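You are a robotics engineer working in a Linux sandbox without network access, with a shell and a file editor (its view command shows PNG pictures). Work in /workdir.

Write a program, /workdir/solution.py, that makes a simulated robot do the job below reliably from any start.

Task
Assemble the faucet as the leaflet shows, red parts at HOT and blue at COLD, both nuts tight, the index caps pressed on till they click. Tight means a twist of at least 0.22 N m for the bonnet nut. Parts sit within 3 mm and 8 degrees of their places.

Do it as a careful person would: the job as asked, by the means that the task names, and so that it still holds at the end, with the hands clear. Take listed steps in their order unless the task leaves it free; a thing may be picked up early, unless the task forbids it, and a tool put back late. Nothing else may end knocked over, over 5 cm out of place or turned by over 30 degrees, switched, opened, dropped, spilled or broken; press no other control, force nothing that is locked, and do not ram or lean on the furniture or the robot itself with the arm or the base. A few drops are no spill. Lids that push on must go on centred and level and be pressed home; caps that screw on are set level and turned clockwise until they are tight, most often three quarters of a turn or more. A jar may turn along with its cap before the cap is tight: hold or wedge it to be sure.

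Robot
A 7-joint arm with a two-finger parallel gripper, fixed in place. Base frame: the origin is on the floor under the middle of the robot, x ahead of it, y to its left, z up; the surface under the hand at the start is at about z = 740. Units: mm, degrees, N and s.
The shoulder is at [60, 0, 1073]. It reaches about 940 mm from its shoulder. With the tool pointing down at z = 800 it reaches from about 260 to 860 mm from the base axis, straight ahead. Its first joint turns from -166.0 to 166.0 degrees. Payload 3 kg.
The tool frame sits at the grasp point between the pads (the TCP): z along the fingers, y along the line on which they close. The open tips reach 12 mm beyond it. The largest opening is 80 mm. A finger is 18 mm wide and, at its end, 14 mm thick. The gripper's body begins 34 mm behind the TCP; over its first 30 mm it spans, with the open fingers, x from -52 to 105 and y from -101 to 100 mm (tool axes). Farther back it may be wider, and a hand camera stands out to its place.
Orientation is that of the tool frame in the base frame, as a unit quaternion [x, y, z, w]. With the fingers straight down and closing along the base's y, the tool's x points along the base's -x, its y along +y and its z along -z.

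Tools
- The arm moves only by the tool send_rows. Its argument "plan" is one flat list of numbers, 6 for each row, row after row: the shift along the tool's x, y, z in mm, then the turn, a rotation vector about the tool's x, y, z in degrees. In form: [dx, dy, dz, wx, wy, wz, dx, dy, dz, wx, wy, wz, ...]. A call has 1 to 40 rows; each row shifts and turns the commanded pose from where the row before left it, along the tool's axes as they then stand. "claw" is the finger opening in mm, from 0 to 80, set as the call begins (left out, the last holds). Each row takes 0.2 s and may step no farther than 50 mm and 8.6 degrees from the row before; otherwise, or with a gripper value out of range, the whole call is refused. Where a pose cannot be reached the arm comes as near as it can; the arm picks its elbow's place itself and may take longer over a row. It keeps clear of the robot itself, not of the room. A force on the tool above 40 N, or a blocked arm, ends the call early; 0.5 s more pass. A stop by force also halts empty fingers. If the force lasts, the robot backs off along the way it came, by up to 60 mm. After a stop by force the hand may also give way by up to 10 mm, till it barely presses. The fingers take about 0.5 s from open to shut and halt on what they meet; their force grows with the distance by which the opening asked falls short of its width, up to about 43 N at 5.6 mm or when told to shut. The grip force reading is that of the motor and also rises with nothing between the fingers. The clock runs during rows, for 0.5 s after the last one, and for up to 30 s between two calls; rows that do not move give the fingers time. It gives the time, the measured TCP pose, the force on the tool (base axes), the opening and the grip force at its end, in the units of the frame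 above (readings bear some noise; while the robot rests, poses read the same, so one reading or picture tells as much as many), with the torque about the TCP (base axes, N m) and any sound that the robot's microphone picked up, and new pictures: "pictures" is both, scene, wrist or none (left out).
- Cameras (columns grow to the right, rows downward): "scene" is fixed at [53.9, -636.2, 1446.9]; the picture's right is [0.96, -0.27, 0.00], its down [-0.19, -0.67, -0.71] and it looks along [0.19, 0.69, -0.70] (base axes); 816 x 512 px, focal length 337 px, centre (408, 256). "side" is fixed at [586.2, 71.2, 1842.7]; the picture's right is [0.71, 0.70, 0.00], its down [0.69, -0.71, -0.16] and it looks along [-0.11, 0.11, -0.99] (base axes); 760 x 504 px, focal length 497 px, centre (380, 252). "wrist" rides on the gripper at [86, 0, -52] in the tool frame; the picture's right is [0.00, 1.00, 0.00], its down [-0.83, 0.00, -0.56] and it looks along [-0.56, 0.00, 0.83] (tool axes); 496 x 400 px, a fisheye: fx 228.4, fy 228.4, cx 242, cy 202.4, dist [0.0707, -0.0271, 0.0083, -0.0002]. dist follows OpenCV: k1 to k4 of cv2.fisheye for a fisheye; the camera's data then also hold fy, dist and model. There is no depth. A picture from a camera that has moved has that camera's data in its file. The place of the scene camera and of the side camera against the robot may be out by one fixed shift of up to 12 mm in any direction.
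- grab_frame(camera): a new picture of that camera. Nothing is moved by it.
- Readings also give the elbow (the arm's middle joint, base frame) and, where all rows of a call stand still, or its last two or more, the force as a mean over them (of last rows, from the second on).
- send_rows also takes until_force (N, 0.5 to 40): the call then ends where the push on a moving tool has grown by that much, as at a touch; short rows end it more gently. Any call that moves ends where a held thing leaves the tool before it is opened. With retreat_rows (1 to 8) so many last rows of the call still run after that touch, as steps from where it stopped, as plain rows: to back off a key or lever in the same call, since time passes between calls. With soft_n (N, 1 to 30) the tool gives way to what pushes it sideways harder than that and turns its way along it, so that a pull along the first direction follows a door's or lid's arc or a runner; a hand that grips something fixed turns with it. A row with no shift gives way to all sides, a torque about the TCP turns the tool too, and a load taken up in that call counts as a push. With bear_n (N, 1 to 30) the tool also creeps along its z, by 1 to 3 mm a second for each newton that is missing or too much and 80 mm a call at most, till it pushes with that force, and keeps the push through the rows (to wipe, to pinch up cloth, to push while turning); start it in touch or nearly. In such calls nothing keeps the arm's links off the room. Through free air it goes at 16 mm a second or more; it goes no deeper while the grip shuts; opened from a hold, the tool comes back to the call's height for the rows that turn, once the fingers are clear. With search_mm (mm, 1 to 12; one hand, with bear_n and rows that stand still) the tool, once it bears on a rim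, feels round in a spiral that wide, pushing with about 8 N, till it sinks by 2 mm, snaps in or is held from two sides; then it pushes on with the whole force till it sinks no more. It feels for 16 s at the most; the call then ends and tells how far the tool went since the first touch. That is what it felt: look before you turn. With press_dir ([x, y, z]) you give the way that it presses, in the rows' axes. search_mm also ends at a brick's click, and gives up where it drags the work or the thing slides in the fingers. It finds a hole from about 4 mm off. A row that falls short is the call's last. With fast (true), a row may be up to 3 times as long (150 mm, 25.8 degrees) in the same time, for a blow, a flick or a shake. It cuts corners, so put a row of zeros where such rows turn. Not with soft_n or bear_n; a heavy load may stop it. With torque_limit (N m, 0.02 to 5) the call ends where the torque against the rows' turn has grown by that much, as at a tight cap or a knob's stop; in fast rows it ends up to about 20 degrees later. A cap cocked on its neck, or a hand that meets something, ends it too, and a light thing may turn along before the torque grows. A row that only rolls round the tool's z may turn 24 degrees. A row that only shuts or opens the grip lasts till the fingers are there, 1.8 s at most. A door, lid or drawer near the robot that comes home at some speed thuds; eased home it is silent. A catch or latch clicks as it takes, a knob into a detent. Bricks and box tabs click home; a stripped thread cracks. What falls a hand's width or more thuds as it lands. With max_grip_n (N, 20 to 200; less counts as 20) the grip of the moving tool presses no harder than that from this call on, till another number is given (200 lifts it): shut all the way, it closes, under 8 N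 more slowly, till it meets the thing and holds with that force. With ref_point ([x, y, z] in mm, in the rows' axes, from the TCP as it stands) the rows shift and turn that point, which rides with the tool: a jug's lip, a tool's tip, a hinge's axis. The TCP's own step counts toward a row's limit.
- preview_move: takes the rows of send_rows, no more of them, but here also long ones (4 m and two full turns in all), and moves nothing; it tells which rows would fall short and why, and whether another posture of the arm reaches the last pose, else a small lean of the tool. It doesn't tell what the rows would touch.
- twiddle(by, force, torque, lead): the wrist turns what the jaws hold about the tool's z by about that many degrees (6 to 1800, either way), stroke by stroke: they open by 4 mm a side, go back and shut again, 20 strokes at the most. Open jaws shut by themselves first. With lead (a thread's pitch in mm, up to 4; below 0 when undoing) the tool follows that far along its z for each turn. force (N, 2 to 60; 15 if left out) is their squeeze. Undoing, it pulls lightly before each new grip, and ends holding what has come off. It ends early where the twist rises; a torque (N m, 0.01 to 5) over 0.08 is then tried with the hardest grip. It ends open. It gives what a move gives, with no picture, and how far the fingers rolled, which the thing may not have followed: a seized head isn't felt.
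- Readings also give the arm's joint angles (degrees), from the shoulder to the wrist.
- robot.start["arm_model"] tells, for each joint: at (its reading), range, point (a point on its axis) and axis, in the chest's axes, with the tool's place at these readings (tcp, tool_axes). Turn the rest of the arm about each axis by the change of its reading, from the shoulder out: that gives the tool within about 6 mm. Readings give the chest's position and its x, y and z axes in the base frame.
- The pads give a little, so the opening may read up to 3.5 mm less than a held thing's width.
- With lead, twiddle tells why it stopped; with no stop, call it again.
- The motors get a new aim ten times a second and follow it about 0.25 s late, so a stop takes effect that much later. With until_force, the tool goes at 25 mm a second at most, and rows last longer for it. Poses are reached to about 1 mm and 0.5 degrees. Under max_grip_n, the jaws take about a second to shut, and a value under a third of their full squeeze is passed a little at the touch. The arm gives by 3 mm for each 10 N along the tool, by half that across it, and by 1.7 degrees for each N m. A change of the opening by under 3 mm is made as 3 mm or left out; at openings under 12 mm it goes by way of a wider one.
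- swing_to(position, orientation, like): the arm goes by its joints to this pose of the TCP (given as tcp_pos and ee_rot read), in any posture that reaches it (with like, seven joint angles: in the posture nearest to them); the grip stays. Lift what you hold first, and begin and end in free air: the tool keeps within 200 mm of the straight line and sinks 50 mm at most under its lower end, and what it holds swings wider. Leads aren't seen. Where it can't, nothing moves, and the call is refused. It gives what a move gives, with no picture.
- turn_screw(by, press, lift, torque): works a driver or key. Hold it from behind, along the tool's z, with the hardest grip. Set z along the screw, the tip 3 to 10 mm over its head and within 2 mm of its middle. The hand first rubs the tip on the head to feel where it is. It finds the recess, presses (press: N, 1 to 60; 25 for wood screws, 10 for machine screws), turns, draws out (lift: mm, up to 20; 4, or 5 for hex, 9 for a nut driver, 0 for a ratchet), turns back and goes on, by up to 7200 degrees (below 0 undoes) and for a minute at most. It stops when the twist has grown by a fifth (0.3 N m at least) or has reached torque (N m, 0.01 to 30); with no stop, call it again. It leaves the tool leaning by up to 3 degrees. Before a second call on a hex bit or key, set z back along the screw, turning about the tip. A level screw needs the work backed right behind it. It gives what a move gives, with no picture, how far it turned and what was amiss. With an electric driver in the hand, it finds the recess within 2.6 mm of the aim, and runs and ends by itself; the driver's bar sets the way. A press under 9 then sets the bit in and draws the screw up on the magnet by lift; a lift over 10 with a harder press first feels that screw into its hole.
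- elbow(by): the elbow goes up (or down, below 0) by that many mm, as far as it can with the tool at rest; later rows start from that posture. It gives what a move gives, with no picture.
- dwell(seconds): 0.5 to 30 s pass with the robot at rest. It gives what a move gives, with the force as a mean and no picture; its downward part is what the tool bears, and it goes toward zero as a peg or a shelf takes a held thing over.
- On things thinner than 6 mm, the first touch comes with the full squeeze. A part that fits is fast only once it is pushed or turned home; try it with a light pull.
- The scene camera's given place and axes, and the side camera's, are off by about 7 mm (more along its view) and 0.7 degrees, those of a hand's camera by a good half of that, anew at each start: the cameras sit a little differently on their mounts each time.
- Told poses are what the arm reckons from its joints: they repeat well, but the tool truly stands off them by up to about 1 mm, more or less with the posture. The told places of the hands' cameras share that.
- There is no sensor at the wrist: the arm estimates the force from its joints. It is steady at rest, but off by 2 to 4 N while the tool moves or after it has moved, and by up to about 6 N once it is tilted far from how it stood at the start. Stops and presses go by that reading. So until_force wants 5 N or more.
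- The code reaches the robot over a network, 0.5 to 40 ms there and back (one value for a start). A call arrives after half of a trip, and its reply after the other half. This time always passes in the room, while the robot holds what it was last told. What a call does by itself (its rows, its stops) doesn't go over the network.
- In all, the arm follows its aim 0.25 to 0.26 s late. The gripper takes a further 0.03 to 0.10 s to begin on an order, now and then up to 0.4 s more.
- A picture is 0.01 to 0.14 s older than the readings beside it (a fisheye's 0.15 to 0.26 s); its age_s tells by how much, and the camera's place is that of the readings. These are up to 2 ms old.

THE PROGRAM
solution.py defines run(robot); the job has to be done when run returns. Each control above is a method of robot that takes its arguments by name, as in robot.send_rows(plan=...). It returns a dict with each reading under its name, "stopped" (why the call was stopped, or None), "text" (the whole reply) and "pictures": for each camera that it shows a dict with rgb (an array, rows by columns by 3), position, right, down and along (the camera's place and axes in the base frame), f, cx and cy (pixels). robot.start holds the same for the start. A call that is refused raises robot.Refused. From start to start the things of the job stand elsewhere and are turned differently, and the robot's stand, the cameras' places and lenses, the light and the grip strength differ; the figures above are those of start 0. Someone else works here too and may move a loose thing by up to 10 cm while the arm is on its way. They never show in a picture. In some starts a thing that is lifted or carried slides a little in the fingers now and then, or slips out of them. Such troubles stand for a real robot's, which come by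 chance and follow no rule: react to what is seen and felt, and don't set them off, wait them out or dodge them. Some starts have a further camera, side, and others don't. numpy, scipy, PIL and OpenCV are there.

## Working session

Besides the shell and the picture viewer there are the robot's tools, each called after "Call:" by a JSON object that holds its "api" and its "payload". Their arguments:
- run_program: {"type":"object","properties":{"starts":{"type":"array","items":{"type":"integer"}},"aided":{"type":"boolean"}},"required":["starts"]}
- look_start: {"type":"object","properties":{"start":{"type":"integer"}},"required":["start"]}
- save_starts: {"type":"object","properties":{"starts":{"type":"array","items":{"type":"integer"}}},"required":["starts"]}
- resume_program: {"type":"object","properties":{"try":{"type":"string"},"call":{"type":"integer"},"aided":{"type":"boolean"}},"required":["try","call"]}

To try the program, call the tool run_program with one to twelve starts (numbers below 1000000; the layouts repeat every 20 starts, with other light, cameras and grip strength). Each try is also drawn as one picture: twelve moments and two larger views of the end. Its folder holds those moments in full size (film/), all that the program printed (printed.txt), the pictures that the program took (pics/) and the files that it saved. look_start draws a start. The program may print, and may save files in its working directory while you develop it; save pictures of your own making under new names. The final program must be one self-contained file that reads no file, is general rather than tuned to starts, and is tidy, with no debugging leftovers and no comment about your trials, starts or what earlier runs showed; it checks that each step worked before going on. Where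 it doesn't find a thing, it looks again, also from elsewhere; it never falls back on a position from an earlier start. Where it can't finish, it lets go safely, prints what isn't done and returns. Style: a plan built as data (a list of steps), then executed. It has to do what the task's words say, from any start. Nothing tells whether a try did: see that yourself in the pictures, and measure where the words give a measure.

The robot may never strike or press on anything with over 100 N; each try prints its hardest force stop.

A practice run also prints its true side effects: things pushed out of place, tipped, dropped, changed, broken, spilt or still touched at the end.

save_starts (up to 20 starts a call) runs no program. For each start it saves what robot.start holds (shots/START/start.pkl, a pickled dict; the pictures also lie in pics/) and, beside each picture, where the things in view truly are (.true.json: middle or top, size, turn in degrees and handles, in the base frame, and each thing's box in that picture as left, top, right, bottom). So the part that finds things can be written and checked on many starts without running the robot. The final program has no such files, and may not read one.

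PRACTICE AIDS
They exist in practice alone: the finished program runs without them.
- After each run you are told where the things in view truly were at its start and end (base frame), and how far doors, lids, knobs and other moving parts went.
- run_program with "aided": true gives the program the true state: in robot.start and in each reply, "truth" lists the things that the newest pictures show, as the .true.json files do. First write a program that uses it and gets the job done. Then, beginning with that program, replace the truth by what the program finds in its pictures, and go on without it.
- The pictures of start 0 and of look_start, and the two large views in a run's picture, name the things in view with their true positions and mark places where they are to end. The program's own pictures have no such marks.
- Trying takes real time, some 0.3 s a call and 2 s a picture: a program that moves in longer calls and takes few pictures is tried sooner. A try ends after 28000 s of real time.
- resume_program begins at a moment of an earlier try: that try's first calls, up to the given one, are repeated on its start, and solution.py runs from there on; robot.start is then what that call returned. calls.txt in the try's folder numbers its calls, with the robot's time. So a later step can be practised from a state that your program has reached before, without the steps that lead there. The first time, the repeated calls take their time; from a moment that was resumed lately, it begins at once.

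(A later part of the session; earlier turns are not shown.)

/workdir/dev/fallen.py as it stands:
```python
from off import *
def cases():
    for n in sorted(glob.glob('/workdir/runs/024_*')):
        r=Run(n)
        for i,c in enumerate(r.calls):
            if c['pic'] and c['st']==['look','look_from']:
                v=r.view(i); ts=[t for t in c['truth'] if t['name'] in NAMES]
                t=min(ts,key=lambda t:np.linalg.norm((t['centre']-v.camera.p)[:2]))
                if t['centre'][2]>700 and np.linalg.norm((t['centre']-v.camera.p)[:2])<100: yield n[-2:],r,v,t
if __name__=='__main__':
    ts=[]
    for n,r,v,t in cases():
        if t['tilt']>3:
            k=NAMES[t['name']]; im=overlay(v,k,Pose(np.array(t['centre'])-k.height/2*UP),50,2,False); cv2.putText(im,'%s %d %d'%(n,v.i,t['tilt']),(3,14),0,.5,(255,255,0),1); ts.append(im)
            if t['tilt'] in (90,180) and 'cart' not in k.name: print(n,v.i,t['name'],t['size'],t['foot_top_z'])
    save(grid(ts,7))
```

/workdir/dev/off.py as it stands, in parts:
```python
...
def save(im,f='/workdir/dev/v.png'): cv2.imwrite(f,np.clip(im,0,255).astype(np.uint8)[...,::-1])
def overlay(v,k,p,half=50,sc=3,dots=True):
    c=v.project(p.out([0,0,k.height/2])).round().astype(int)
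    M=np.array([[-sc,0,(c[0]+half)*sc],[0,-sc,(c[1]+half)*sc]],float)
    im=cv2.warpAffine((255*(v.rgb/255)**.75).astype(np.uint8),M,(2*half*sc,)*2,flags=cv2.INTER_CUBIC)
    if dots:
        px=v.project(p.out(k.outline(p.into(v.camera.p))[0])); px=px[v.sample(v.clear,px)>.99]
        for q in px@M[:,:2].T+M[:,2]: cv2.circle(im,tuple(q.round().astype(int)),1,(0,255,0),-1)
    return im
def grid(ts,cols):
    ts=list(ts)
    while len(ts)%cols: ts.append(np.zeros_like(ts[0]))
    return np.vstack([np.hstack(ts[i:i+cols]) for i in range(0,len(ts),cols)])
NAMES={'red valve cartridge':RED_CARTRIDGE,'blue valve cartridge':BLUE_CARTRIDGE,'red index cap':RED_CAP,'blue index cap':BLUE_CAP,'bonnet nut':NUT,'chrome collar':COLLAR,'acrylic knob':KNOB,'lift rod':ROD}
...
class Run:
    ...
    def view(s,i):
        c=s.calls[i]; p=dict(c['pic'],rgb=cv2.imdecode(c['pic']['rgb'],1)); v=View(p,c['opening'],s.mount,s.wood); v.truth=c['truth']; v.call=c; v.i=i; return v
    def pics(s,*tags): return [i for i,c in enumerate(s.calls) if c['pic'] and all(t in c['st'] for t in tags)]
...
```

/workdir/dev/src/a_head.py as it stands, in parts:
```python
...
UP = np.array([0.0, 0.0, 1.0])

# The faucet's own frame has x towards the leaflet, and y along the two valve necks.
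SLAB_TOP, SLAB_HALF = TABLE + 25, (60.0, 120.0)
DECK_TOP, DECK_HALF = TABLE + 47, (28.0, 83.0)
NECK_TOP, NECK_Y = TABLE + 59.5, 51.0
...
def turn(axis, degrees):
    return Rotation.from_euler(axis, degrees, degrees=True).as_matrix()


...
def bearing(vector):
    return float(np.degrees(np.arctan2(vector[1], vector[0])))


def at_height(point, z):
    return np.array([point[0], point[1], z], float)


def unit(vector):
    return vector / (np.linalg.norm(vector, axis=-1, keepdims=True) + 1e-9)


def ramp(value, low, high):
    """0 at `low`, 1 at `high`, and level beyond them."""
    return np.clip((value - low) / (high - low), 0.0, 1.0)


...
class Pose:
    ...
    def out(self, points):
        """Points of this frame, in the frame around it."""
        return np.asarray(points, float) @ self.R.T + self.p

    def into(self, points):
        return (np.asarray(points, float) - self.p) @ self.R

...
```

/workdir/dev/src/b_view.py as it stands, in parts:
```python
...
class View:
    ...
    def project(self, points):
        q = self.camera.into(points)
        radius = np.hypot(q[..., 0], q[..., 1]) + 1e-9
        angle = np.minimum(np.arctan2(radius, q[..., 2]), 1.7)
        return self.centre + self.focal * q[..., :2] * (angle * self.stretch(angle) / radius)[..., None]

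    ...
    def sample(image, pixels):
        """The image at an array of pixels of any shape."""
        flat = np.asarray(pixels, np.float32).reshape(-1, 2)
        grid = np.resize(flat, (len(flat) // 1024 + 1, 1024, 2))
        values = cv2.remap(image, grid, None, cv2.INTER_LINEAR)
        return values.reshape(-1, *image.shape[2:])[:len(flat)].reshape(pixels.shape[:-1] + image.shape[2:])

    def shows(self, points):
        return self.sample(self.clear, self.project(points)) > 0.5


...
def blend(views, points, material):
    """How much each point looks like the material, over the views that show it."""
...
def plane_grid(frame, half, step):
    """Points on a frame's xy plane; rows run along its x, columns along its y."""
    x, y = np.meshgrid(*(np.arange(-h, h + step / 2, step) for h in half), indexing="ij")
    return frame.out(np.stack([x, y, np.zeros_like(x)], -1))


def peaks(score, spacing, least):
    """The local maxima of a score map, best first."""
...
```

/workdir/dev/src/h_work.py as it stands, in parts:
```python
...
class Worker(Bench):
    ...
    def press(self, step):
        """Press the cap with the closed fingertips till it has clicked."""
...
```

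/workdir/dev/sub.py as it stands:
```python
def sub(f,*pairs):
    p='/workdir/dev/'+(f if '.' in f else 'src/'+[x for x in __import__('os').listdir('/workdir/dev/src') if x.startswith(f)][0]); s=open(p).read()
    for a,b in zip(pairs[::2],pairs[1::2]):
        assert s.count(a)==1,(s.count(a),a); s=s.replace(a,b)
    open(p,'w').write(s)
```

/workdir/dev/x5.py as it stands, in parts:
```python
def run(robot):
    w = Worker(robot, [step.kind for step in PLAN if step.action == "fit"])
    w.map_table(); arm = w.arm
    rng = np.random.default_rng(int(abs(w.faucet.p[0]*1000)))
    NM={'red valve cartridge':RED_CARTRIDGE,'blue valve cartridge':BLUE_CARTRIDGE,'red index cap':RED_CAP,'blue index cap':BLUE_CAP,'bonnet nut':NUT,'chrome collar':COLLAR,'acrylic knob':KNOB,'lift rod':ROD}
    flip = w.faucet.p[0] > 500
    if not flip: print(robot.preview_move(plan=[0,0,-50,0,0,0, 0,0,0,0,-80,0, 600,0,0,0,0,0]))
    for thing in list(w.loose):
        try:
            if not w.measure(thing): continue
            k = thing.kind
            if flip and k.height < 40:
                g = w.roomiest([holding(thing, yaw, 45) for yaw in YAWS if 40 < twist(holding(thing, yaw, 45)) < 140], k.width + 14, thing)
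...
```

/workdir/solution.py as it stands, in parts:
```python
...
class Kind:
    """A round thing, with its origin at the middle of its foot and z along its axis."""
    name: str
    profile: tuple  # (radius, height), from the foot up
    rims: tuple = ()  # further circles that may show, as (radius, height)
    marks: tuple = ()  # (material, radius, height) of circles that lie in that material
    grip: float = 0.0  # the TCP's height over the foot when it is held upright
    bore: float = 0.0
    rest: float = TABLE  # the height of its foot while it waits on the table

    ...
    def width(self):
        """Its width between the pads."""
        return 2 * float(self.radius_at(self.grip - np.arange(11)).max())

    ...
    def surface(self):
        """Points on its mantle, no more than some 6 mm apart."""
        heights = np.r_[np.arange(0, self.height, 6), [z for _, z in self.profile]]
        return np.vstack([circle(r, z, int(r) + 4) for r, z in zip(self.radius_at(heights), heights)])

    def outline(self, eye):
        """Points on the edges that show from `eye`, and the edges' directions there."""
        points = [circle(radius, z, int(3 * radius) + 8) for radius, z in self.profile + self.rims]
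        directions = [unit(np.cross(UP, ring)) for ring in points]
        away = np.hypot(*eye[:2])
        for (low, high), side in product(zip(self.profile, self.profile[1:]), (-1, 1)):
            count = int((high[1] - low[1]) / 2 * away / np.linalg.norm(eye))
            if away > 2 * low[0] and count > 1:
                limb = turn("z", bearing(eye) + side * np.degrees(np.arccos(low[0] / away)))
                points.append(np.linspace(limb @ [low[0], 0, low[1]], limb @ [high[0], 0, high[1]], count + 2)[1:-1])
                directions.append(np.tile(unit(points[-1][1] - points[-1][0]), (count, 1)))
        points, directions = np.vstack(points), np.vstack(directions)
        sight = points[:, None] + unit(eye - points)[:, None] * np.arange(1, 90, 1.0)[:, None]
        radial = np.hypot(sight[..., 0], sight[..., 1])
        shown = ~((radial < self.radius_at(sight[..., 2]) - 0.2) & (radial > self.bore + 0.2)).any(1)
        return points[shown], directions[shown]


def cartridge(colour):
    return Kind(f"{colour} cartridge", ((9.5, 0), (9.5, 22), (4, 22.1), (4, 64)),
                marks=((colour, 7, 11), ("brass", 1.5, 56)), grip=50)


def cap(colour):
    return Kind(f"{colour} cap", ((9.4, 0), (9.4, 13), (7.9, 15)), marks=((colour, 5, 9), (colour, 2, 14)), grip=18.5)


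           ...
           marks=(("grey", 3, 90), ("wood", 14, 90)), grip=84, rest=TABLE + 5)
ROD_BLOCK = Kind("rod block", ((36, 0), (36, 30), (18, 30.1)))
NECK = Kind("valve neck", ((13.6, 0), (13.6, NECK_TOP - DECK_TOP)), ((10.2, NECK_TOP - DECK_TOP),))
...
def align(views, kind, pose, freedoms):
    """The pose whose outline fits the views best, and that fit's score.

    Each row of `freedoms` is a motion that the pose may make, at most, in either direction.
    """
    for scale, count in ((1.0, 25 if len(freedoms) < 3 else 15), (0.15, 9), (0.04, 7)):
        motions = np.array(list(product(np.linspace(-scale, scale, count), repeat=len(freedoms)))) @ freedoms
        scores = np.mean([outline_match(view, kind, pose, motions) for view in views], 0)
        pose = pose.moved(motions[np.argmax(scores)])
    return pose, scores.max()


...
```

```bash
cd /workdir/dev; cp -r src src_v1
cat > src/c_shapes.py <<'E'
# ---------------------------------------------------------------- round things and their outlines

@dataclass(frozen=True)
class Kind:
    """A round thing, with its origin at the middle of its foot and z along its axis."""
    name: str
    profile: tuple  # (radius, height), from the foot up
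    rims: tuple = ()  # further circles that may show, as (radius, height)
    shade: str = ""  # the material that shows however it rests
    marks: tuple = ()  # (material, radius, height) of circles that show that material while it stands
    hub: float = 0.0  # the height of the middle of its bulk
    grip: float = 0.0  # the TCP's height over the foot when it is held upright
    bore: float = 0.0
    rest: float = 0.0  # the height of its foot over the table while it waits
    slope: float = 0.0  # of its axis when it lies on its side

    @property
    def height(self):
        return self.profile[-1][1]

    @property
    def radius(self):
        return max(radius for radius, _ in self.profile)

    @property
    def width(self):
        """Its width between the pads."""
        return 2 * float(self.radius_at(self.grip - np.arange(11)).max())

    def radius_at(self, heights):
        radii, levels = np.transpose(self.profile)
        return np.interp(heights, levels, radii, left=0, right=0)

    def surface(self):
        """Points on its mantle, no more than some 6 mm apart."""
        heights = np.r_[np.arange(0, self.height, 6), [z for _, z in self.profile]]
        return np.vstack([circle(r, z, int(r) + 4) for r, z in zip(self.radius_at(heights), heights)])

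    def outline(self, eye):
        """Points on the edges that show from `eye`, and the edges' directions there."""
        points = [circle(radius, z, int(3 * radius) + 8) for radius, z in self.profile + self.rims]
        directions = [unit(np.cross(UP, ring)) for ring in points]
        away = np.hypot(*eye[:2])
        for (low, high), side in product(zip(self.profile, self.profile[1:]), (-1, 1)):
            count = int((high[1] - low[1]) / 2 * away / np.linalg.norm(eye))
            if away > 2 * low[0] and count > 1:
                limb = turn("z", bearing(eye) + side * np.degrees(np.arccos(low[0] / away)))
                points.append(np.linspace(limb @ [low[0], 0, low[1]], limb @ [high[0], 0, high[1]], count + 2)[1:-1])
                directions.append(np.tile(unit(points[-1][1] - points[-1][0]), (count, 1)))
        points, directions = np.vstack(points), np.vstack(directions)
        sight = points[:, None] + unit(eye - points)[:, None] * np.arange(1, 90, 1.0)[:, None]
        radial = np.hypot(sight[..., 0], sight[..., 1])
        shown = ~((radial < self.radius_at(sight[..., 2]) - 0.2) & (radial > self.bore + 0.2)).any(1)
        return points[shown], directions[shown]

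    def tipping(self, degrees):
        """The motions that tip it about its hub, round its x and its y."""
        shift = np.radians(degrees) * self.hub
        return np.array([[0, shift, 0, degrees, 0, 0], [-shift, 0, 0, 0, degrees, 0]])


def cartridge(colour):
    return Kind(f"{colour} cartridge", ((9.5, 0), (9.5, 22), (4, 22.1), (4, 64)), shade=colour,
                marks=((colour, 7, 11), ("brass", 1.5, 56)), hub=11, grip=50)


def cap(colour):
    return Kind(f"{colour} cap", ((9.4, 0), (9.4, 13), (7.9, 15)), rims=((4.4, 0),), shade=colour,
                marks=((colour, 5, 9), (colour, 2, 14)), hub=7.5, grip=18.5)


RED_CARTRIDGE, BLUE_CARTRIDGE, RED_CAP, BLUE_CAP = cartridge("red"), cartridge("blue"), cap("red"), cap("blue")
NUT = Kind("bonnet nut", ((18.1, 0), (18.1, 20)), rims=((4.8, 20), (13.5, 0)), shade="brass",
           marks=(("brass", 13, 12),), hub=10, grip=23.5)
COLLAR = Kind("collar", ((24.5, 0), (22.5, 26)), rims=((20, 26), (19.5, 0)), shade="grey",
              marks=(("dark", 10, 22),), hub=13, grip=30, bore=20)
KNOB = Kind("knob", ((22.5, 0), (25.2, 11), (25.2, 21), (21.3, 31), (17, 34)), rims=((10.2, 34), (3.5, 0)),
            shade="grey", marks=(("grey", 18, 20),), hub=17, grip=22)
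ROD = Kind("lift rod", ((2, 0), (2, 76), (6.9, 76.1), (6.9, 89), (4.9, 91)), shade="grey",
           marks=(("grey", 3, 90), ("wood", 14, 90)), hub=84, grip=84, rest=5, slope=3.7)
ROD_BLOCK = Kind("rod block", ((36, 0), (36, 30), (18, 30.1)))
NECK = Kind("valve neck", ((13.6, 0), (13.6, NECK_TOP - DECK_TOP)), rims=((10.2, NECK_TOP - DECK_TOP),))
SEARCH_ORDER = (RED_CARTRIDGE, BLUE_CARTRIDGE, NUT, KNOB, RED_CAP, BLUE_CAP, COLLAR, ROD)  # the most distinct first


@dataclass(eq=False)
class Thing:
    kind: Kind
    pose: Pose

    @property
    def hub(self):
        return self.pose.out([0, 0, self.kind.hub])

    @property
    def upright(self):
        return self.pose.tilt < 20

    @property
    def lying(self):
        return 20 <= self.pose.tilt < 160

    def points(self):
        return self.pose.out(self.kind.surface())


def edge_strengths(view, kind, pose, motions):
    """For each motion of the pose and each point of the outline, how well an edge in the picture follows it."""
    points, directions = kind.outline(pose.into(view.camera.p))
    pixels = view.project(pose.out(points))
    shown = view.sample(view.clear, pixels) > 0.99
    if shown.sum() < 10:
        return np.zeros((len(motions), 1))
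    a, b = unit(view.project(pose.out(points + 0.1 * directions)) - pixels)[shown].T
    turns = Rotation.from_rotvec(motions[:, 3:], degrees=True).as_matrix()
    moved = points[shown] @ turns.transpose(0, 2, 1) + motions[:, None, :3]
    xx, xy, yy = np.moveaxis(view.sample(view.edges, view.project(pose.out(moved))), -1, 0)
    along = a * a * xx + 2 * a * b * xy + b * b * yy
    return np.abs(xx + yy - along) ** 0.25 - np.abs(along) ** 0.25


def align(views, kind, pose, freedoms):
    """The pose whose outline fits the views best, and that fit's score.

    Each row of `freedoms` is a motion that the pose may make, at most, in either direction.
    """
    for scale, count in ((1.0, 25 if len(freedoms) < 3 else 15), (0.15, 9), (0.04, 7)):
        motions = np.array(list(product(np.linspace(-scale, scale, count), repeat=len(freedoms)))) @ freedoms
        scores = np.mean([edge_strengths(view, kind, pose, motions).mean(1) for view in views], 0)
        pose = pose.moved(motions[np.argmax(scores)])
    return pose, scores.max()


def sideways(reach):
    return np.eye(6)[:2] * reach


def evidence(views, thing):
    """How much of the pictures' edges the thing explains; an edge that fails to show counts against it."""
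    return sum((edge_strengths(view, thing.kind, thing.pose, np.zeros((1, 6))) - 0.05).sum() for view in views)


def resting_poses(kind, spot):
    """The ways to rest with the hub over a spot, upright first: each a pose and the motions it is unsure by."""
    yield Pose(spot + kind.rest * UP), sideways(12)
    if kind.height < 2 * kind.radius:
        yield Pose(spot + kind.height * UP, turn("x", 180)), sideways(12)
    for yaw in range(0, 360, 30):
        axes = turn("z", yaw) @ turn("y", 90 - kind.slope)
        yield Pose(spot + kind.radius * UP - kind.hub * axes[:, 2], axes), np.vstack([np.eye(6)[1:3] * 12, kind.tipping(15)[0]])


def identify(views, kind, spot):
    """The thing of this kind that rests near the spot, whichever way up, or None."""
    rated = []
    for pose, freedoms in resting_poses(kind, spot):
        pose, outline = align(views, kind, pose, freedoms)
        thing = Thing(kind, pose)
        if outline > 0.07 and blend(views, thing.points(), kind.shade).mean() > 0.15:
            rated.append((evidence(views, thing) * (1.1 if thing.upright else 1.0), thing))
    return best_of(rated)


def ring_mean(views, grid, material, radius, z):
    """How much a ring round each cell of the grid, lifted by z, shows the material."""
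    step = np.linalg.norm((grid[0, 1] - grid[0, 0])[:2])
    size = int(radius / step) + 1
    x, y = np.mgrid[-size:size + 1, -size:size + 1] * step
    ring = ramp(np.abs(np.hypot(x, y) - radius), step, 0)
    return cv2.filter2D(blend(views, grid + z * UP, material), -1, ring / ring.sum())


def on_wood(views, grid, kind):
    """How much the table's wood surrounds a thing of this kind at each cell of the grid."""
    return ramp(ring_mean(views, grid, "wood", kind.radius + 14, 0), 0.15, 0.5)


def find_standing(views, grid, free, wanted):
    """The wanted kinds that stand on the `free` cells of a table grid."""
    found = []
    for kind in sorted(set(wanted), key=SEARCH_ORDER.index):
        likely = np.min([ring_mean(views, grid, material, radius, kind.rest + z) for material, radius, z in kind.marks], 0)
        likely = cv2.GaussianBlur(likely * on_wood(views, grid, kind), (0, 0), 1) * free
        candidates = []
        for cell in peaks(likely, 9, 0.2)[:12]:
            pose = Pose(grid[cell] + kind.rest * UP)
            near = [view for view in views if view.shows(pose.p + kind.height / 2 * UP)
                    and np.linalg.norm((view.camera.p - pose.p)[:2]) < 430]
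            if near:
                pose, outline = align(near, kind, pose, sideways(10))
                marks = min(blend(near, pose.out(circle(radius, z)), material).mean() for material, radius, z in kind.marks)
                if outline > 0.06 and marks > 0.3:
                    candidates.append((outline * marks, Thing(kind, pose)))
        for _, thing in sorted(candidates, key=lambda candidate: -candidate[0]):
            if sum(other.kind is kind for other in found) < wanted.count(kind) and all(
                    np.linalg.norm((thing.hub - other.hub)[:2]) > kind.radius + other.kind.radius - 5 for other in found):
                found.append(thing)
    return found
E
cat > e.py <<'E'
from sub import sub
sub('a','''def circle(''','''def best_of(rated):
    """The item with the highest rating among (rating, item) pairs, or None."""
    return max(rated, key=lambda pair: pair[0], default=(0, None))[1]


def first(items):
    """The first item that isn't None, or None."""
    return next(filter(None, items), None)


def circle(''')
sub('b','(0, 0), 25) / cv2.GaussianBlur(weight, (0, 0), 25)','(0, 0), 30) / cv2.GaussianBlur(weight, (0, 0), 30)','''    return found




def summit''','''    return found


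def summit''')
sub('d','''    return best




def calibrate''','''    return best


def calibrate''')
E
python e.py; cat > t23.py <<'E'
from fallen import *
from collections import defaultdict
def rate(views,k,spot):
    R=[]
    for pose,fr in resting_poses(k,spot):
        pose,o=align(views,k,pose,fr); t=Thing(k,pose); R.append((evidence(views,t),o,blend(views,t.points(),k.shade).mean(),t))
    up=R[0]; dn=R[1] if len(R)==14 else None; ly=max(R[-12:],key=lambda r:r[0])
    return up,dn,ly
if __name__=='__main__':
  rng=np.random.default_rng(0); ts=[]
  for n,r,v,t in cases():
    if t['tilt']>20:
        k=NAMES[t['name']]; spot=at_height(t['centre'],740)
        if 'cart' in k.name:
            g=plane_grid(Pose(spot+10*UP),(40,40),2); b=cv2.GaussianBlur(blend([v],g,k.shade),(0,0),3); spot=at_height(g[np.unravel_index(b.argmax(),b.shape)],740)
        R=rate([v],k,spot+[*rng.uniform(-5,5,2),0]); print(n,v.i,k.name,t['tilt'],*['%5.1f/%.2f/%.2f'%x[:3] if x else '-' for x in R])
        b=max((x for x in R if x),key=lambda x:x[0])[3]; ts.append(overlay(v,k,b.pose,50,2))
  save(grid(ts,8))
  M=defaultdict(list)
  for n in sorted(glob.glob('/workdir/runs/022_*'))[:7]:
    r=Run(n)
    for i in r.pics('measure')[:14]:
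        c=r.calls[i]; v=r.view(i); tt=[t for t in c['truth'] if t['name'] in NAMES and t['centre'][2]<795]
        t=min(tt,key=lambda t:np.linalg.norm((t['centre']-v.camera.p)[:2]))
        if np.linalg.norm((t['centre']-v.camera.p)[:2])>25: continue
        k=NAMES[t['name']]; up,dn,ly=rate([v],k,at_height(t['centre'],740)); M[k.name].append([up[0],up[1],up[2],dn[0]/up[0] if dn else 0,ly[0]/up[0]])
  for k,a in M.items(): a=np.array(a); print('%15s'%k,len(a),'min ev,outl,shade',a[:,:3].min(0),'ratio max',a[:,3:].max(0),'med',np.median(a[:,3:],0))
E
time python t23.py
```

```text
60 34 red cartridge 90   2.4/0.08/0.91 -  17.3/0.18/0.49
60 49 blue cartridge 90   2.4/0.08/0.80 -  20.4/0.20/0.34
60 88 knob 90   9.3/0.09/0.58   9.8/0.11/0.64  10.3/0.10/0.87
60 101 knob 90   6.2/0.07/0.58   7.6/0.09/0.63  11.1/0.10/0.85
60 131 collar 90   2.4/0.06/0.05   1.2/0.06/0.06  11.7/0.17/0.53
65 34 red cartridge 90   0.9/0.06/0.82 -  16.9/0.18/0.47
65 139 blue cap 90   9.6/0.19/0.49   4.3/0.13/0.47  10.2/0.20/0.59
68 51 blue cartridge 90   2.9/0.09/0.79 -  19.2/0.19/0.33
68 81 bonnet nut 90   1.4/0.07/0.43   1.8/0.07/0.35   9.7/0.17/0.71
69 62 bonnet nut 180  16.9/0.25/0.79  25.5/0.28/0.74   3.4/0.09/0.59
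69 107 knob 180  11.0/0.09/0.83  18.9/0.16/0.99   3.0/0.06/0.95
70 47 blue cartridge 90   1.4/0.07/0.60 -  20.7/0.20/0.34
70 101 red cap 180  13.3/0.25/0.99  14.8/0.31/0.97   2.9/0.09/0.60
70 116 collar 90   8.8/0.09/0.05   6.5/0.08/0.07  28.2/0.19/0.50
70 129 collar 180  40.1/0.24/0.94  52.3/0.29/0.83   3.6/0.09/0.22
75 32 red cartridge 90   0.7/0.06/0.80 -  16.9/0.17/0.46
75 47 blue cartridge 90   3.9/0.10/0.90 -  27.6/0.25/0.37
75 88 knob 90   5.2/0.07/0.64   6.4/0.09/0.64   9.9/0.10/0.85
75 101 red cap 90   7.7/0.16/0.78   3.8/0.12/0.70   7.9/0.16/0.87
  red cartridge 8 min ev,outl,shade [14.51  0.31  0.49] ratio max [0.   0.11] med [0.   0.07]
 blue cartridge 8 min ev,outl,shade [17.66  0.37  0.25] ratio max [0.   0.41] med [0.  0.1]
     bonnet nut 19 min ev,outl,shade [21.51  0.31  0.78] ratio max [0.52 0.06] med [0.47 0.05]
         collar 23 min ev,outl,shade [35.26  0.22  0.14] ratio max [0.99 0.16] med [0.9 0.1]
           knob 14 min ev,outl,shade [26.12  0.15  0.71] ratio max [1.12 0.06] med [ 1.07 -0.01]
        red cap 6 min ev,outl,shade [13.26  0.25  0.97] ratio max [0.63 0.2 ] med [0.61 0.2 ]
       blue cap 9 min ev,outl,shade [16.06  0.29  0.72] ratio max [0.64 0.21] med [0.61 0.19]
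       lift rod 3 min ev,outl,shade [9.46 0.24 0.93] ratio max [0.   0.08] med [0.   0.06]
real	1m6.460s
user	1m3.095s
sys	0m5.269s
```

View /workdir/dev/v.png

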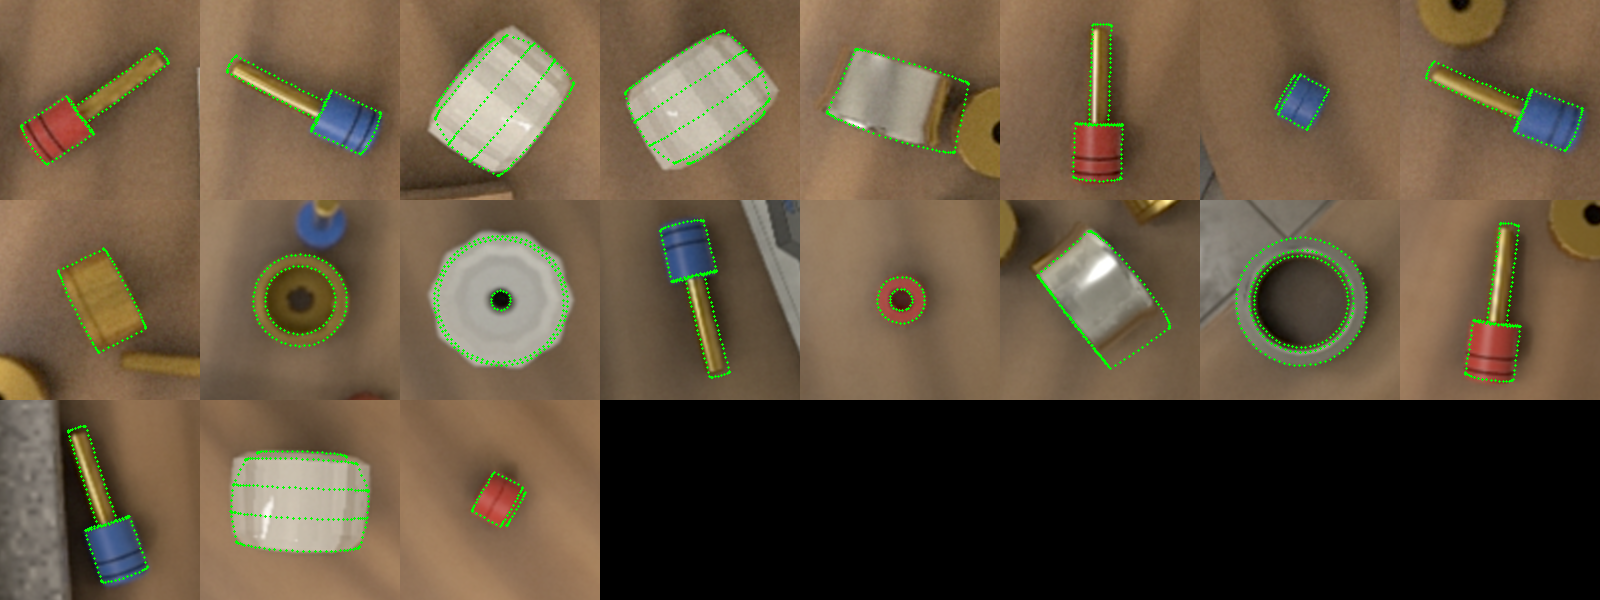

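```bash
cd /workdir/dev && ls -la . src src_v1 && wc -l src/*.py && cat src/a_head.py src/b_view.py
```

```text
.:
total 7936
drwxr-xr-x 4 agent agent    4096 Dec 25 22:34 .
drwxr-xr-x 7 agent agent    4096 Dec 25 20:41 ..
-rw-r--r-- 1 agent agent    1776 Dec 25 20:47 ba.py
-rw-r--r-- 1 agent agent     290 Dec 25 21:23 build.py
-rw-r--r-- 1 agent agent     529 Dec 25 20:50 crop.py
-rw-r--r-- 1 agent agent     627 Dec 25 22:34 e.py
-rw-r--r-- 1 agent agent     595 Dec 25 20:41 e1.py
-rw-r--r-- 1 agent agent    1359 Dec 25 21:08 e10.py
-rw-r--r-- 1 agent agent    1462 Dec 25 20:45 e2.py
-rw-r--r-- 1 agent agent     765 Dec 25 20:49 e3.py
-rw-r--r-- 1 agent agent     753 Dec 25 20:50 e4.py
-rw-r--r-- 1 agent agent     554 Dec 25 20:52 e5.py
-rw-r--r-- 1 agent agent     726 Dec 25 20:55 e6.py
-rw-r--r-- 1 agent agent     957 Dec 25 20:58 e7.py
-rw-r--r-- 1 agent agent    1277 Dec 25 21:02 e8.py
-rw-r--r-- 1 agent agent    1236 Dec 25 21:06 e9.py
-rw-r--r-- 1 agent agent    1554 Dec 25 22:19 fake.py
-rw-r--r-- 1 agent agent     882 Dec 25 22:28 fallen.py
-rw-r--r-- 1 agent agent     176 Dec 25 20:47 fix10.npy
-rw-r--r-- 1 agent agent     176 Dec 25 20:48 fix10b.npy
-rw-r--r-- 1 agent agent     176 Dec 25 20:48 fix10c.npy
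-rw-r--r-- 1 agent agent    2545 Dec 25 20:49 lib.py
-rw-r--r-- 1 agent agent    3189 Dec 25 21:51 log.py
-rw-r--r-- 1 agent agent    3187 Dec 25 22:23 logq.py
-rw-r--r-- 1 agent agent 3480822 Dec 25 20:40 m0.png
-rw-r--r-- 1 agent agent 2385791 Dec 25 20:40 m1.png
-rw-r--r-- 1 agent agent     678 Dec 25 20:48 meas.py
-rw-r--r-- 1 agent agent    1289 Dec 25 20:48 meas2.py
-rw-r--r-- 1 agent agent     590 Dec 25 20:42 mont.py
-rw-r--r-- 1 agent agent    2563 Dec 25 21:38 off.py
-rwxr-xr-x 1 agent agent     269 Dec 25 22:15 p.sh
drwxr-xr-x 2 agent agent    4096 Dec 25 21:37 src
drwxr-xr-x 2 agent agent    4096 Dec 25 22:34 src_v1
-rw-r--r-- 1 agent agent     298 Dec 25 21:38 sub.py
-rw-r--r-- 1 agent agent     658 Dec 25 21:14 t1.py
-rw-r--r-- 1 agent agent    1067 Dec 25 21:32 t10.py
-rw-r--r-- 1 agent agent     733 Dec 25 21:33 t11.py
-rw-r--r-- 1 agent agent     374 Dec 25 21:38 t12.py
-rw-r--r-- 1 agent agent     434 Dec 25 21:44 t13.py
-rw-r--r-- 1 agent agent     820 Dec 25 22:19 t14.py
-rw-r--r-- 1 agent agent     444 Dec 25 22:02 t15.py
-rw-r--r-- 1 agent agent     359 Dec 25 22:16 t16.py
-rw-r--r-- 1 agent agent    1107 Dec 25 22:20 t17.py
-rw-r--r-- 1 agent agent    1085 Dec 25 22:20 t18.py
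-rw-r--r-- 1 agent agent    1080 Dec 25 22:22 t19.py
-rw-r--r-- 1 agent agent     383 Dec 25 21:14 t2.py
-rw-r--r-- 1 agent agent    1316 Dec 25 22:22 t20.py
-rw-r--r-- 1 agent agent    1500 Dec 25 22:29 t21.py
-rw-r--r-- 1 agent agent     898 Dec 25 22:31 t22.py
-rw-r--r-- 1 agent agent    1655 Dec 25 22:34 t23.py
-rw-r--r-- 1 agent agent    2293 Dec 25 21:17 t3.py
-rw-r--r-- 1 agent agent     472 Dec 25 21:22 t4.py
-rw-r--r-- 1 agent agent     643 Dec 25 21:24 t5.py
-rw-r--r-- 1 agent agent    1364 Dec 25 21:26 t6.py
-rw-r--r-- 1 agent agent     944 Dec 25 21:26 t7.py
-rw-r--r-- 1 agent agent     596 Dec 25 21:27 t8.py
-rw-r--r-- 1 agent agent     429 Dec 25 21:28 t9.py
-rw-r--r-- 1 agent agent     742 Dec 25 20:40 tab.py
-rw-r--r-- 1 agent agent     243 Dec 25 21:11 truth.py
-rw-r--r-- 1 agent agent  875102 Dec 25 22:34 v.png
-rw-r--r-- 1 agent agent 1117326 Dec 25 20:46 v2.png
-rw-r--r-- 1 agent agent    2134 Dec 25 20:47 vis.py
-rw-r--r-- 1 agent agent    1741 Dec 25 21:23 x1.py
-rw-r--r-- 1 agent agent     850 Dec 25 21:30 x2.py
-rw-r--r-- 1 agent agent    1015 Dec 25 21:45 x3.py
-rw-r--r-- 1 agent agent    1136 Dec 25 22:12 x4.py
-rw-r--r-- 1 agent agent    2184 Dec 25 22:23 x5.py

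src:
total 68
drwxr-xr-x 2 agent agent 4096 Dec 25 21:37 .
drwxr-xr-x 4 agent agent 4096 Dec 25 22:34 ..
-rw-r--r-- 1 agent agent 3548 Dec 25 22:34 a_head.py
-rw-r--r-- 1 agent agent 6300 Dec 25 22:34 b_view.py
-rw-r--r-- 1 agent agent 9664 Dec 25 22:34 c_shapes.py
-rw-r--r-- 1 agent agent 5283 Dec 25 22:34 d_faucet.py
-rw-r--r-- 1 agent agent 3231 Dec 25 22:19 e_scene.py
-rw-r--r-- 1 agent agent 3984 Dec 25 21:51 f_arm.py
-rw-r--r-- 1 agent agent 6961 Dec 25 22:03 g_bench.py
-rw-r--r-- 1 agent agent 9809 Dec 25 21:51 h_work.py

src_v1:
total 64
drwxr-xr-x 2 agent agent 4096 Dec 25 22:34 .
drwxr-xr-x 4 agent agent 4096 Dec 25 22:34 ..
-rw-r--r-- 1 agent agent 3262 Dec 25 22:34 a_head.py
-rw-r--r-- 1 agent agent 6302 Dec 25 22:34 b_view.py
-rw-r--r-- 1 agent agent 7662 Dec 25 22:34 c_shapes.py
-rw-r--r-- 1 agent agent 5285 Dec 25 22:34 d_faucet.py
-rw-r--r-- 1 agent agent 3231 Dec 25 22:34 e_scene.py
-rw-r--r-- 1 agent agent 3984 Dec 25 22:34 f_arm.py
-rw-r--r-- 1 agent agent 6961 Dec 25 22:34 g_bench.py
-rw-r--r-- 1 agent agent 9809 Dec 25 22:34 h_work.py
  119 src/a_head.py
  129 src/b_view.py
  198 src/c_shapes.py
   97 src/d_faucet.py
   61 src/e_scene.py
   97 src/f_arm.py
  133 src/g_bench.py
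  216 src/h_work.py
 1050 total
"""Assemble a two-handle faucet from the loose parts on the table, as its leaflet shows.

The wrist camera finds the faucet, calibrates its own mount on the granite slab and maps
the table. PLAN then lists the parts in the leaflet's order. Each one is measured from
close by, gripped, watched in the hand, fitted by feel and checked in its place.
Units: mm, degrees, N and N m, in the robot's base frame.
"""
from dataclasses import dataclass, field
from itertools import combinations, product

import cv2
import numpy as np
from scipy.optimize import least_squares
from scipy.spatial import cKDTree
from scipy.spatial.transform import Rotation

TABLE = 740.0
SHOULDER = np.array([60.0, 0.0, 1073.0])
UP = np.array([0.0, 0.0, 1.0])

# The faucet's own frame has x towards the leaflet, and y along the two valve necks.
SLAB_TOP, SLAB_HALF = TABLE + 25, (60.0, 120.0)
DECK_TOP, DECK_HALF = TABLE + 47, (28.0, 83.0)
NECK_TOP, NECK_Y = TABLE + 59.5, 51.0
STEM_TOP = DECK_TOP + 64
LABEL_X, LABEL_Y = -46.0, 70.5
ROD_HOLE_X = 19.3


class Failed(Exception):
    """A step could not be done."""


def turn(axis, degrees):
    return Rotation.from_euler(axis, degrees, degrees=True).as_matrix()


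def wrap(degrees):
    return (degrees + 180.0) % 360.0 - 180.0


def bearing(vector):
    return float(np.degrees(np.arctan2(vector[1], vector[0])))


def at_height(point, z):
    return np.array([point[0], point[1], z], float)


def unit(vector):
    return vector / (np.linalg.norm(vector, axis=-1, keepdims=True) + 1e-9)


def ramp(value, low, high):
    """0 at `low`, 1 at `high`, and level beyond them."""
    return np.clip((value - low) / (high - low), 0.0, 1.0)


def best_of(rated):
    """The item with the highest rating among (rating, item) pairs, or None."""
    return max(rated, key=lambda pair: pair[0], default=(0, None))[1]


def first(items):
    """The first item that isn't None, or None."""
    return next(filter(None, items), None)


def circle(radius, z=0.0, count=24):
    angle = (np.arange(count) + 0.5) * 2 * np.pi / count
    return np.stack([radius * np.cos(angle), radius * np.sin(angle), np.full(count, float(z))], 1)


@dataclass
class Pose:
    p: np.ndarray
    R: np.ndarray = field(default_factory=lambda: np.eye(3))

    def __matmul__(self, other):
        return Pose(self.p + self.R @ other.p, self.R @ other.R)

    def inverse(self):
        return Pose(-self.R.T @ self.p, self.R.T)

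    def out(self, points):
        """Points of this frame, in the frame around it."""
        return np.asarray(points, float) @ self.R.T + self.p

    def into(self, points):
        return (np.asarray(points, float) - self.p) @ self.R

    def moved(self, motion):
        """After a shift and a turn (a rotation vector), both in its own axes."""
        return self @ Pose(motion[:3], Rotation.from_rotvec(motion[3:], degrees=True).as_matrix())

    def motion_to(self, other):
        step = self.inverse() @ other
        return np.r_[step.p, Rotation.from_matrix(step.R).as_rotvec(degrees=True)]

    def shifted(self, shift):
        return Pose(self.p + shift, self.R)

    def at_z(self, z):
        return Pose(at_height(self.p, z), self.R)

    @property
    def tilt(self):
        return float(np.degrees(np.arccos(np.clip(self.R[2, 2], -1, 1))))


def hand_axes(yaw, lean=0.0):
    """Fingers down, the camera looking along `yaw`; a lean swings the camera's side up."""
    return turn("z", yaw) @ turn("y", lean) @ np.diag([-1.0, 1.0, -1.0])


def hand_yaw(axes):
    return bearing([axes[1, 1], -axes[0, 1]])


# ---------------------------------------------------------------- pictures

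CAMERA_AT = np.array([86.0, 0.0, -52.0])
CAMERA_AXES = Rotation.from_matrix([[0, -0.827, -0.562], [1, 0, 0], [0, -0.562, 0.827]]).as_matrix()


class View:
    """A wrist picture with the pose from which it was taken."""

    def __init__(self, picture, opening, mount, wood=None):
        self.focal = np.array([picture["f"], picture.get("fy", picture["f"])])
        self.centre = np.array([picture["cx"], picture["cy"]])
        self.dist = np.array(picture["dist"], float)
        axes = np.array([picture["right"], picture["down"], picture["along"]]).T
        self.told = Pose(np.array(picture["position"], float), Rotation.from_matrix(axes).as_matrix())
        self.tool = self.told @ Pose(CAMERA_AT, CAMERA_AXES).inverse()
        self.set_mount(mount)
        self.rgb = np.asarray(picture["rgb"])[..., :3].astype(np.float32)
        log = np.log(cv2.GaussianBlur(self.rgb, (0, 0), 0.9) + 8)
        tint = log[..., [0, 2]] - log[..., [1]]
        self.clear = self.clear_of_hand(opening)
        if wood is None:
            warm = (tint[..., 0] - tint[..., 1] > 0.4) & (self.clear > 0)
            wood = np.median(tint[warm], 0) if warm.sum() > 2000 else np.array([0.3, -0.37])
        self.wood = wood
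        self.colour = np.dstack([tint - wood, log.mean(2)]).astype(np.float32)
        self.shades = shades_of(self.colour, self.clear)
        down, right = np.gradient(self.colour, axis=(0, 1))
        self.edges = np.dstack([(a * b).sum(2) for a, b in ((right, right), (right, down), (down, down))])

    def set_mount(self, mount):
        """Correct the told camera pose by a shift and a turn in the camera's axes."""
        self.camera = self.told.moved(mount)

    def stretch(self, angle):
        return 1 + angle ** 2 * np.polyval(self.dist[::-1], angle ** 2)

    def project(self, points):
        q = self.camera.into(points)
        radius = np.hypot(q[..., 0], q[..., 1]) + 1e-9
        angle = np.minimum(np.arctan2(radius, q[..., 2]), 1.7)
        return self.centre + self.focal * q[..., :2] * (angle * self.stretch(angle) / radius)[..., None]

    def ray(self, pixels):
        d = (np.asarray(pixels, float) - self.centre) / self.focal
        radius = np.hypot(d[..., 0], d[..., 1]) + 1e-9
        angle = radius
        for _ in range(8):
            angle = radius / self.stretch(angle)
        return np.concatenate([d * (np.sin(angle) / radius)[..., None], np.cos(angle)[..., None]], -1) @ self.camera.R.T

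    def on_plane(self, pixels, z):
        ray = self.ray(pixels)
        return self.camera.p + ray * ((z - self.camera.p[2]) / np.minimum(ray[..., 2], -1e-3))[..., None]

    def clear_of_hand(self, opening):
        """1 where the picture shows the room, 0 at the hand and outside the lens's circle."""
        mask = np.zeros(self.rgb.shape[:2], np.uint8)
        cv2.circle(mask, tuple(int(c) for c in self.centre), int(1.13 * self.focal[0]), 1, -1)
        edge = self.project(self.tool.out([[30, y, -32] for y in range(-100, 101, 10)]))
        body = np.vstack([edge, [[2000, edge[-1, 1]], [2000, 2000], [-2000, 2000], [-2000, edge[0, 1]]]])
        cv2.fillPoly(mask, [body.astype(np.int32)], 0)
        for side in (-1, 1):
            corners = [[x, side * (opening / 2 + y), z] for x in (-10, 10) for y, z in
                       ((0, 12), (14, 12), (0, -36), (27, -22), (27, -36))]
            hull = cv2.convexHull(self.project(self.tool.out(corners)).astype(np.int32))
            cv2.fillConvexPoly(mask, hull, 0)
        return mask.astype(np.float32)

    @staticmethod
    def sample(image, pixels):
        """The image at an array of pixels of any shape."""
        flat = np.asarray(pixels, np.float32).reshape(-1, 2)
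        grid = np.resize(flat, (len(flat) // 1024 + 1, 1024, 2))
        values = cv2.remap(image, grid, None, cv2.INTER_LINEAR)
        return values.reshape(-1, *image.shape[2:])[:len(flat)].reshape(pixels.shape[:-1] + image.shape[2:])

    def shows(self, points):
        return self.sample(self.clear, self.project(points)) > 0.5


def shades_of(colour, clear):
    """How much each pixel looks like each material, from 0 to 1."""
    red, blue, light = np.moveaxis(colour, 2, 0)
    wood = ramp(np.hypot(red, blue), 0.28, 0.14)
    weight = wood * clear + 1e-4
    wood_light = cv2.GaussianBlur(light * weight, (0, 0), 30) / cv2.GaussianBlur(weight, (0, 0), 30)
    return {"red": ramp(red, 0.15, 0.4) * ramp(blue, -0.15, 0.05),
            "blue": ramp(blue - red, 0.9, 1.3),
            "brass": ramp(-blue - 0.5 * red, 0.18, 0.4),
            "grey": ramp(blue - red, 0.22, 0.4) * ramp(blue - red, 1.0, 0.8),
            "dark": ramp(wood_light - light, 0.15, 0.45),
            "wood": wood}


def blend(views, points, material):
    """How much each point looks like the material, over the views that show it."""
    total, count = 0.0, 1e-3
    for view in views:
        pixels = view.project(points)
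        clear = view.sample(view.clear, pixels)
        total, count = total + clear * view.sample(view.shades[material], pixels), count + clear
    return total / count


def plane_grid(frame, half, step):
    """Points on a frame's xy plane; rows run along its x, columns along its y."""
    x, y = np.meshgrid(*(np.arange(-h, h + step / 2, step) for h in half), indexing="ij")
    return frame.out(np.stack([x, y, np.zeros_like(x)], -1))


def peaks(score, spacing, least):
    """The local maxima of a score map, best first."""
    score = score.astype(np.float32)
    top = (score >= cv2.dilate(score, np.ones((spacing, spacing), np.uint8))) & (score > least)
    found = []
    for cell in sorted(map(tuple, np.argwhere(top)), key=lambda c: -score[c]):
        if all(max(abs(cell[0] - c[0]), abs(cell[1] - c[1])) > spacing // 2 for c in found):
            found.append(cell)
    return found


def summit(score):
    """Where a score map is highest, to a fraction of a cell; None if that is on its border."""
    i, j = np.unravel_index(np.argmax(score), score.shape)
    if not (0 < i < score.shape[0] - 1 and 0 < j < score.shape[1] - 1):
        return None
    lines = score[i - 1:i + 2, j], score[i, j - 1:j + 2]
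    return np.array([i, j]) + [(a - c) / (2 * (a - 2 * b + c) - 1e-9) for a, b, c in lines]
```

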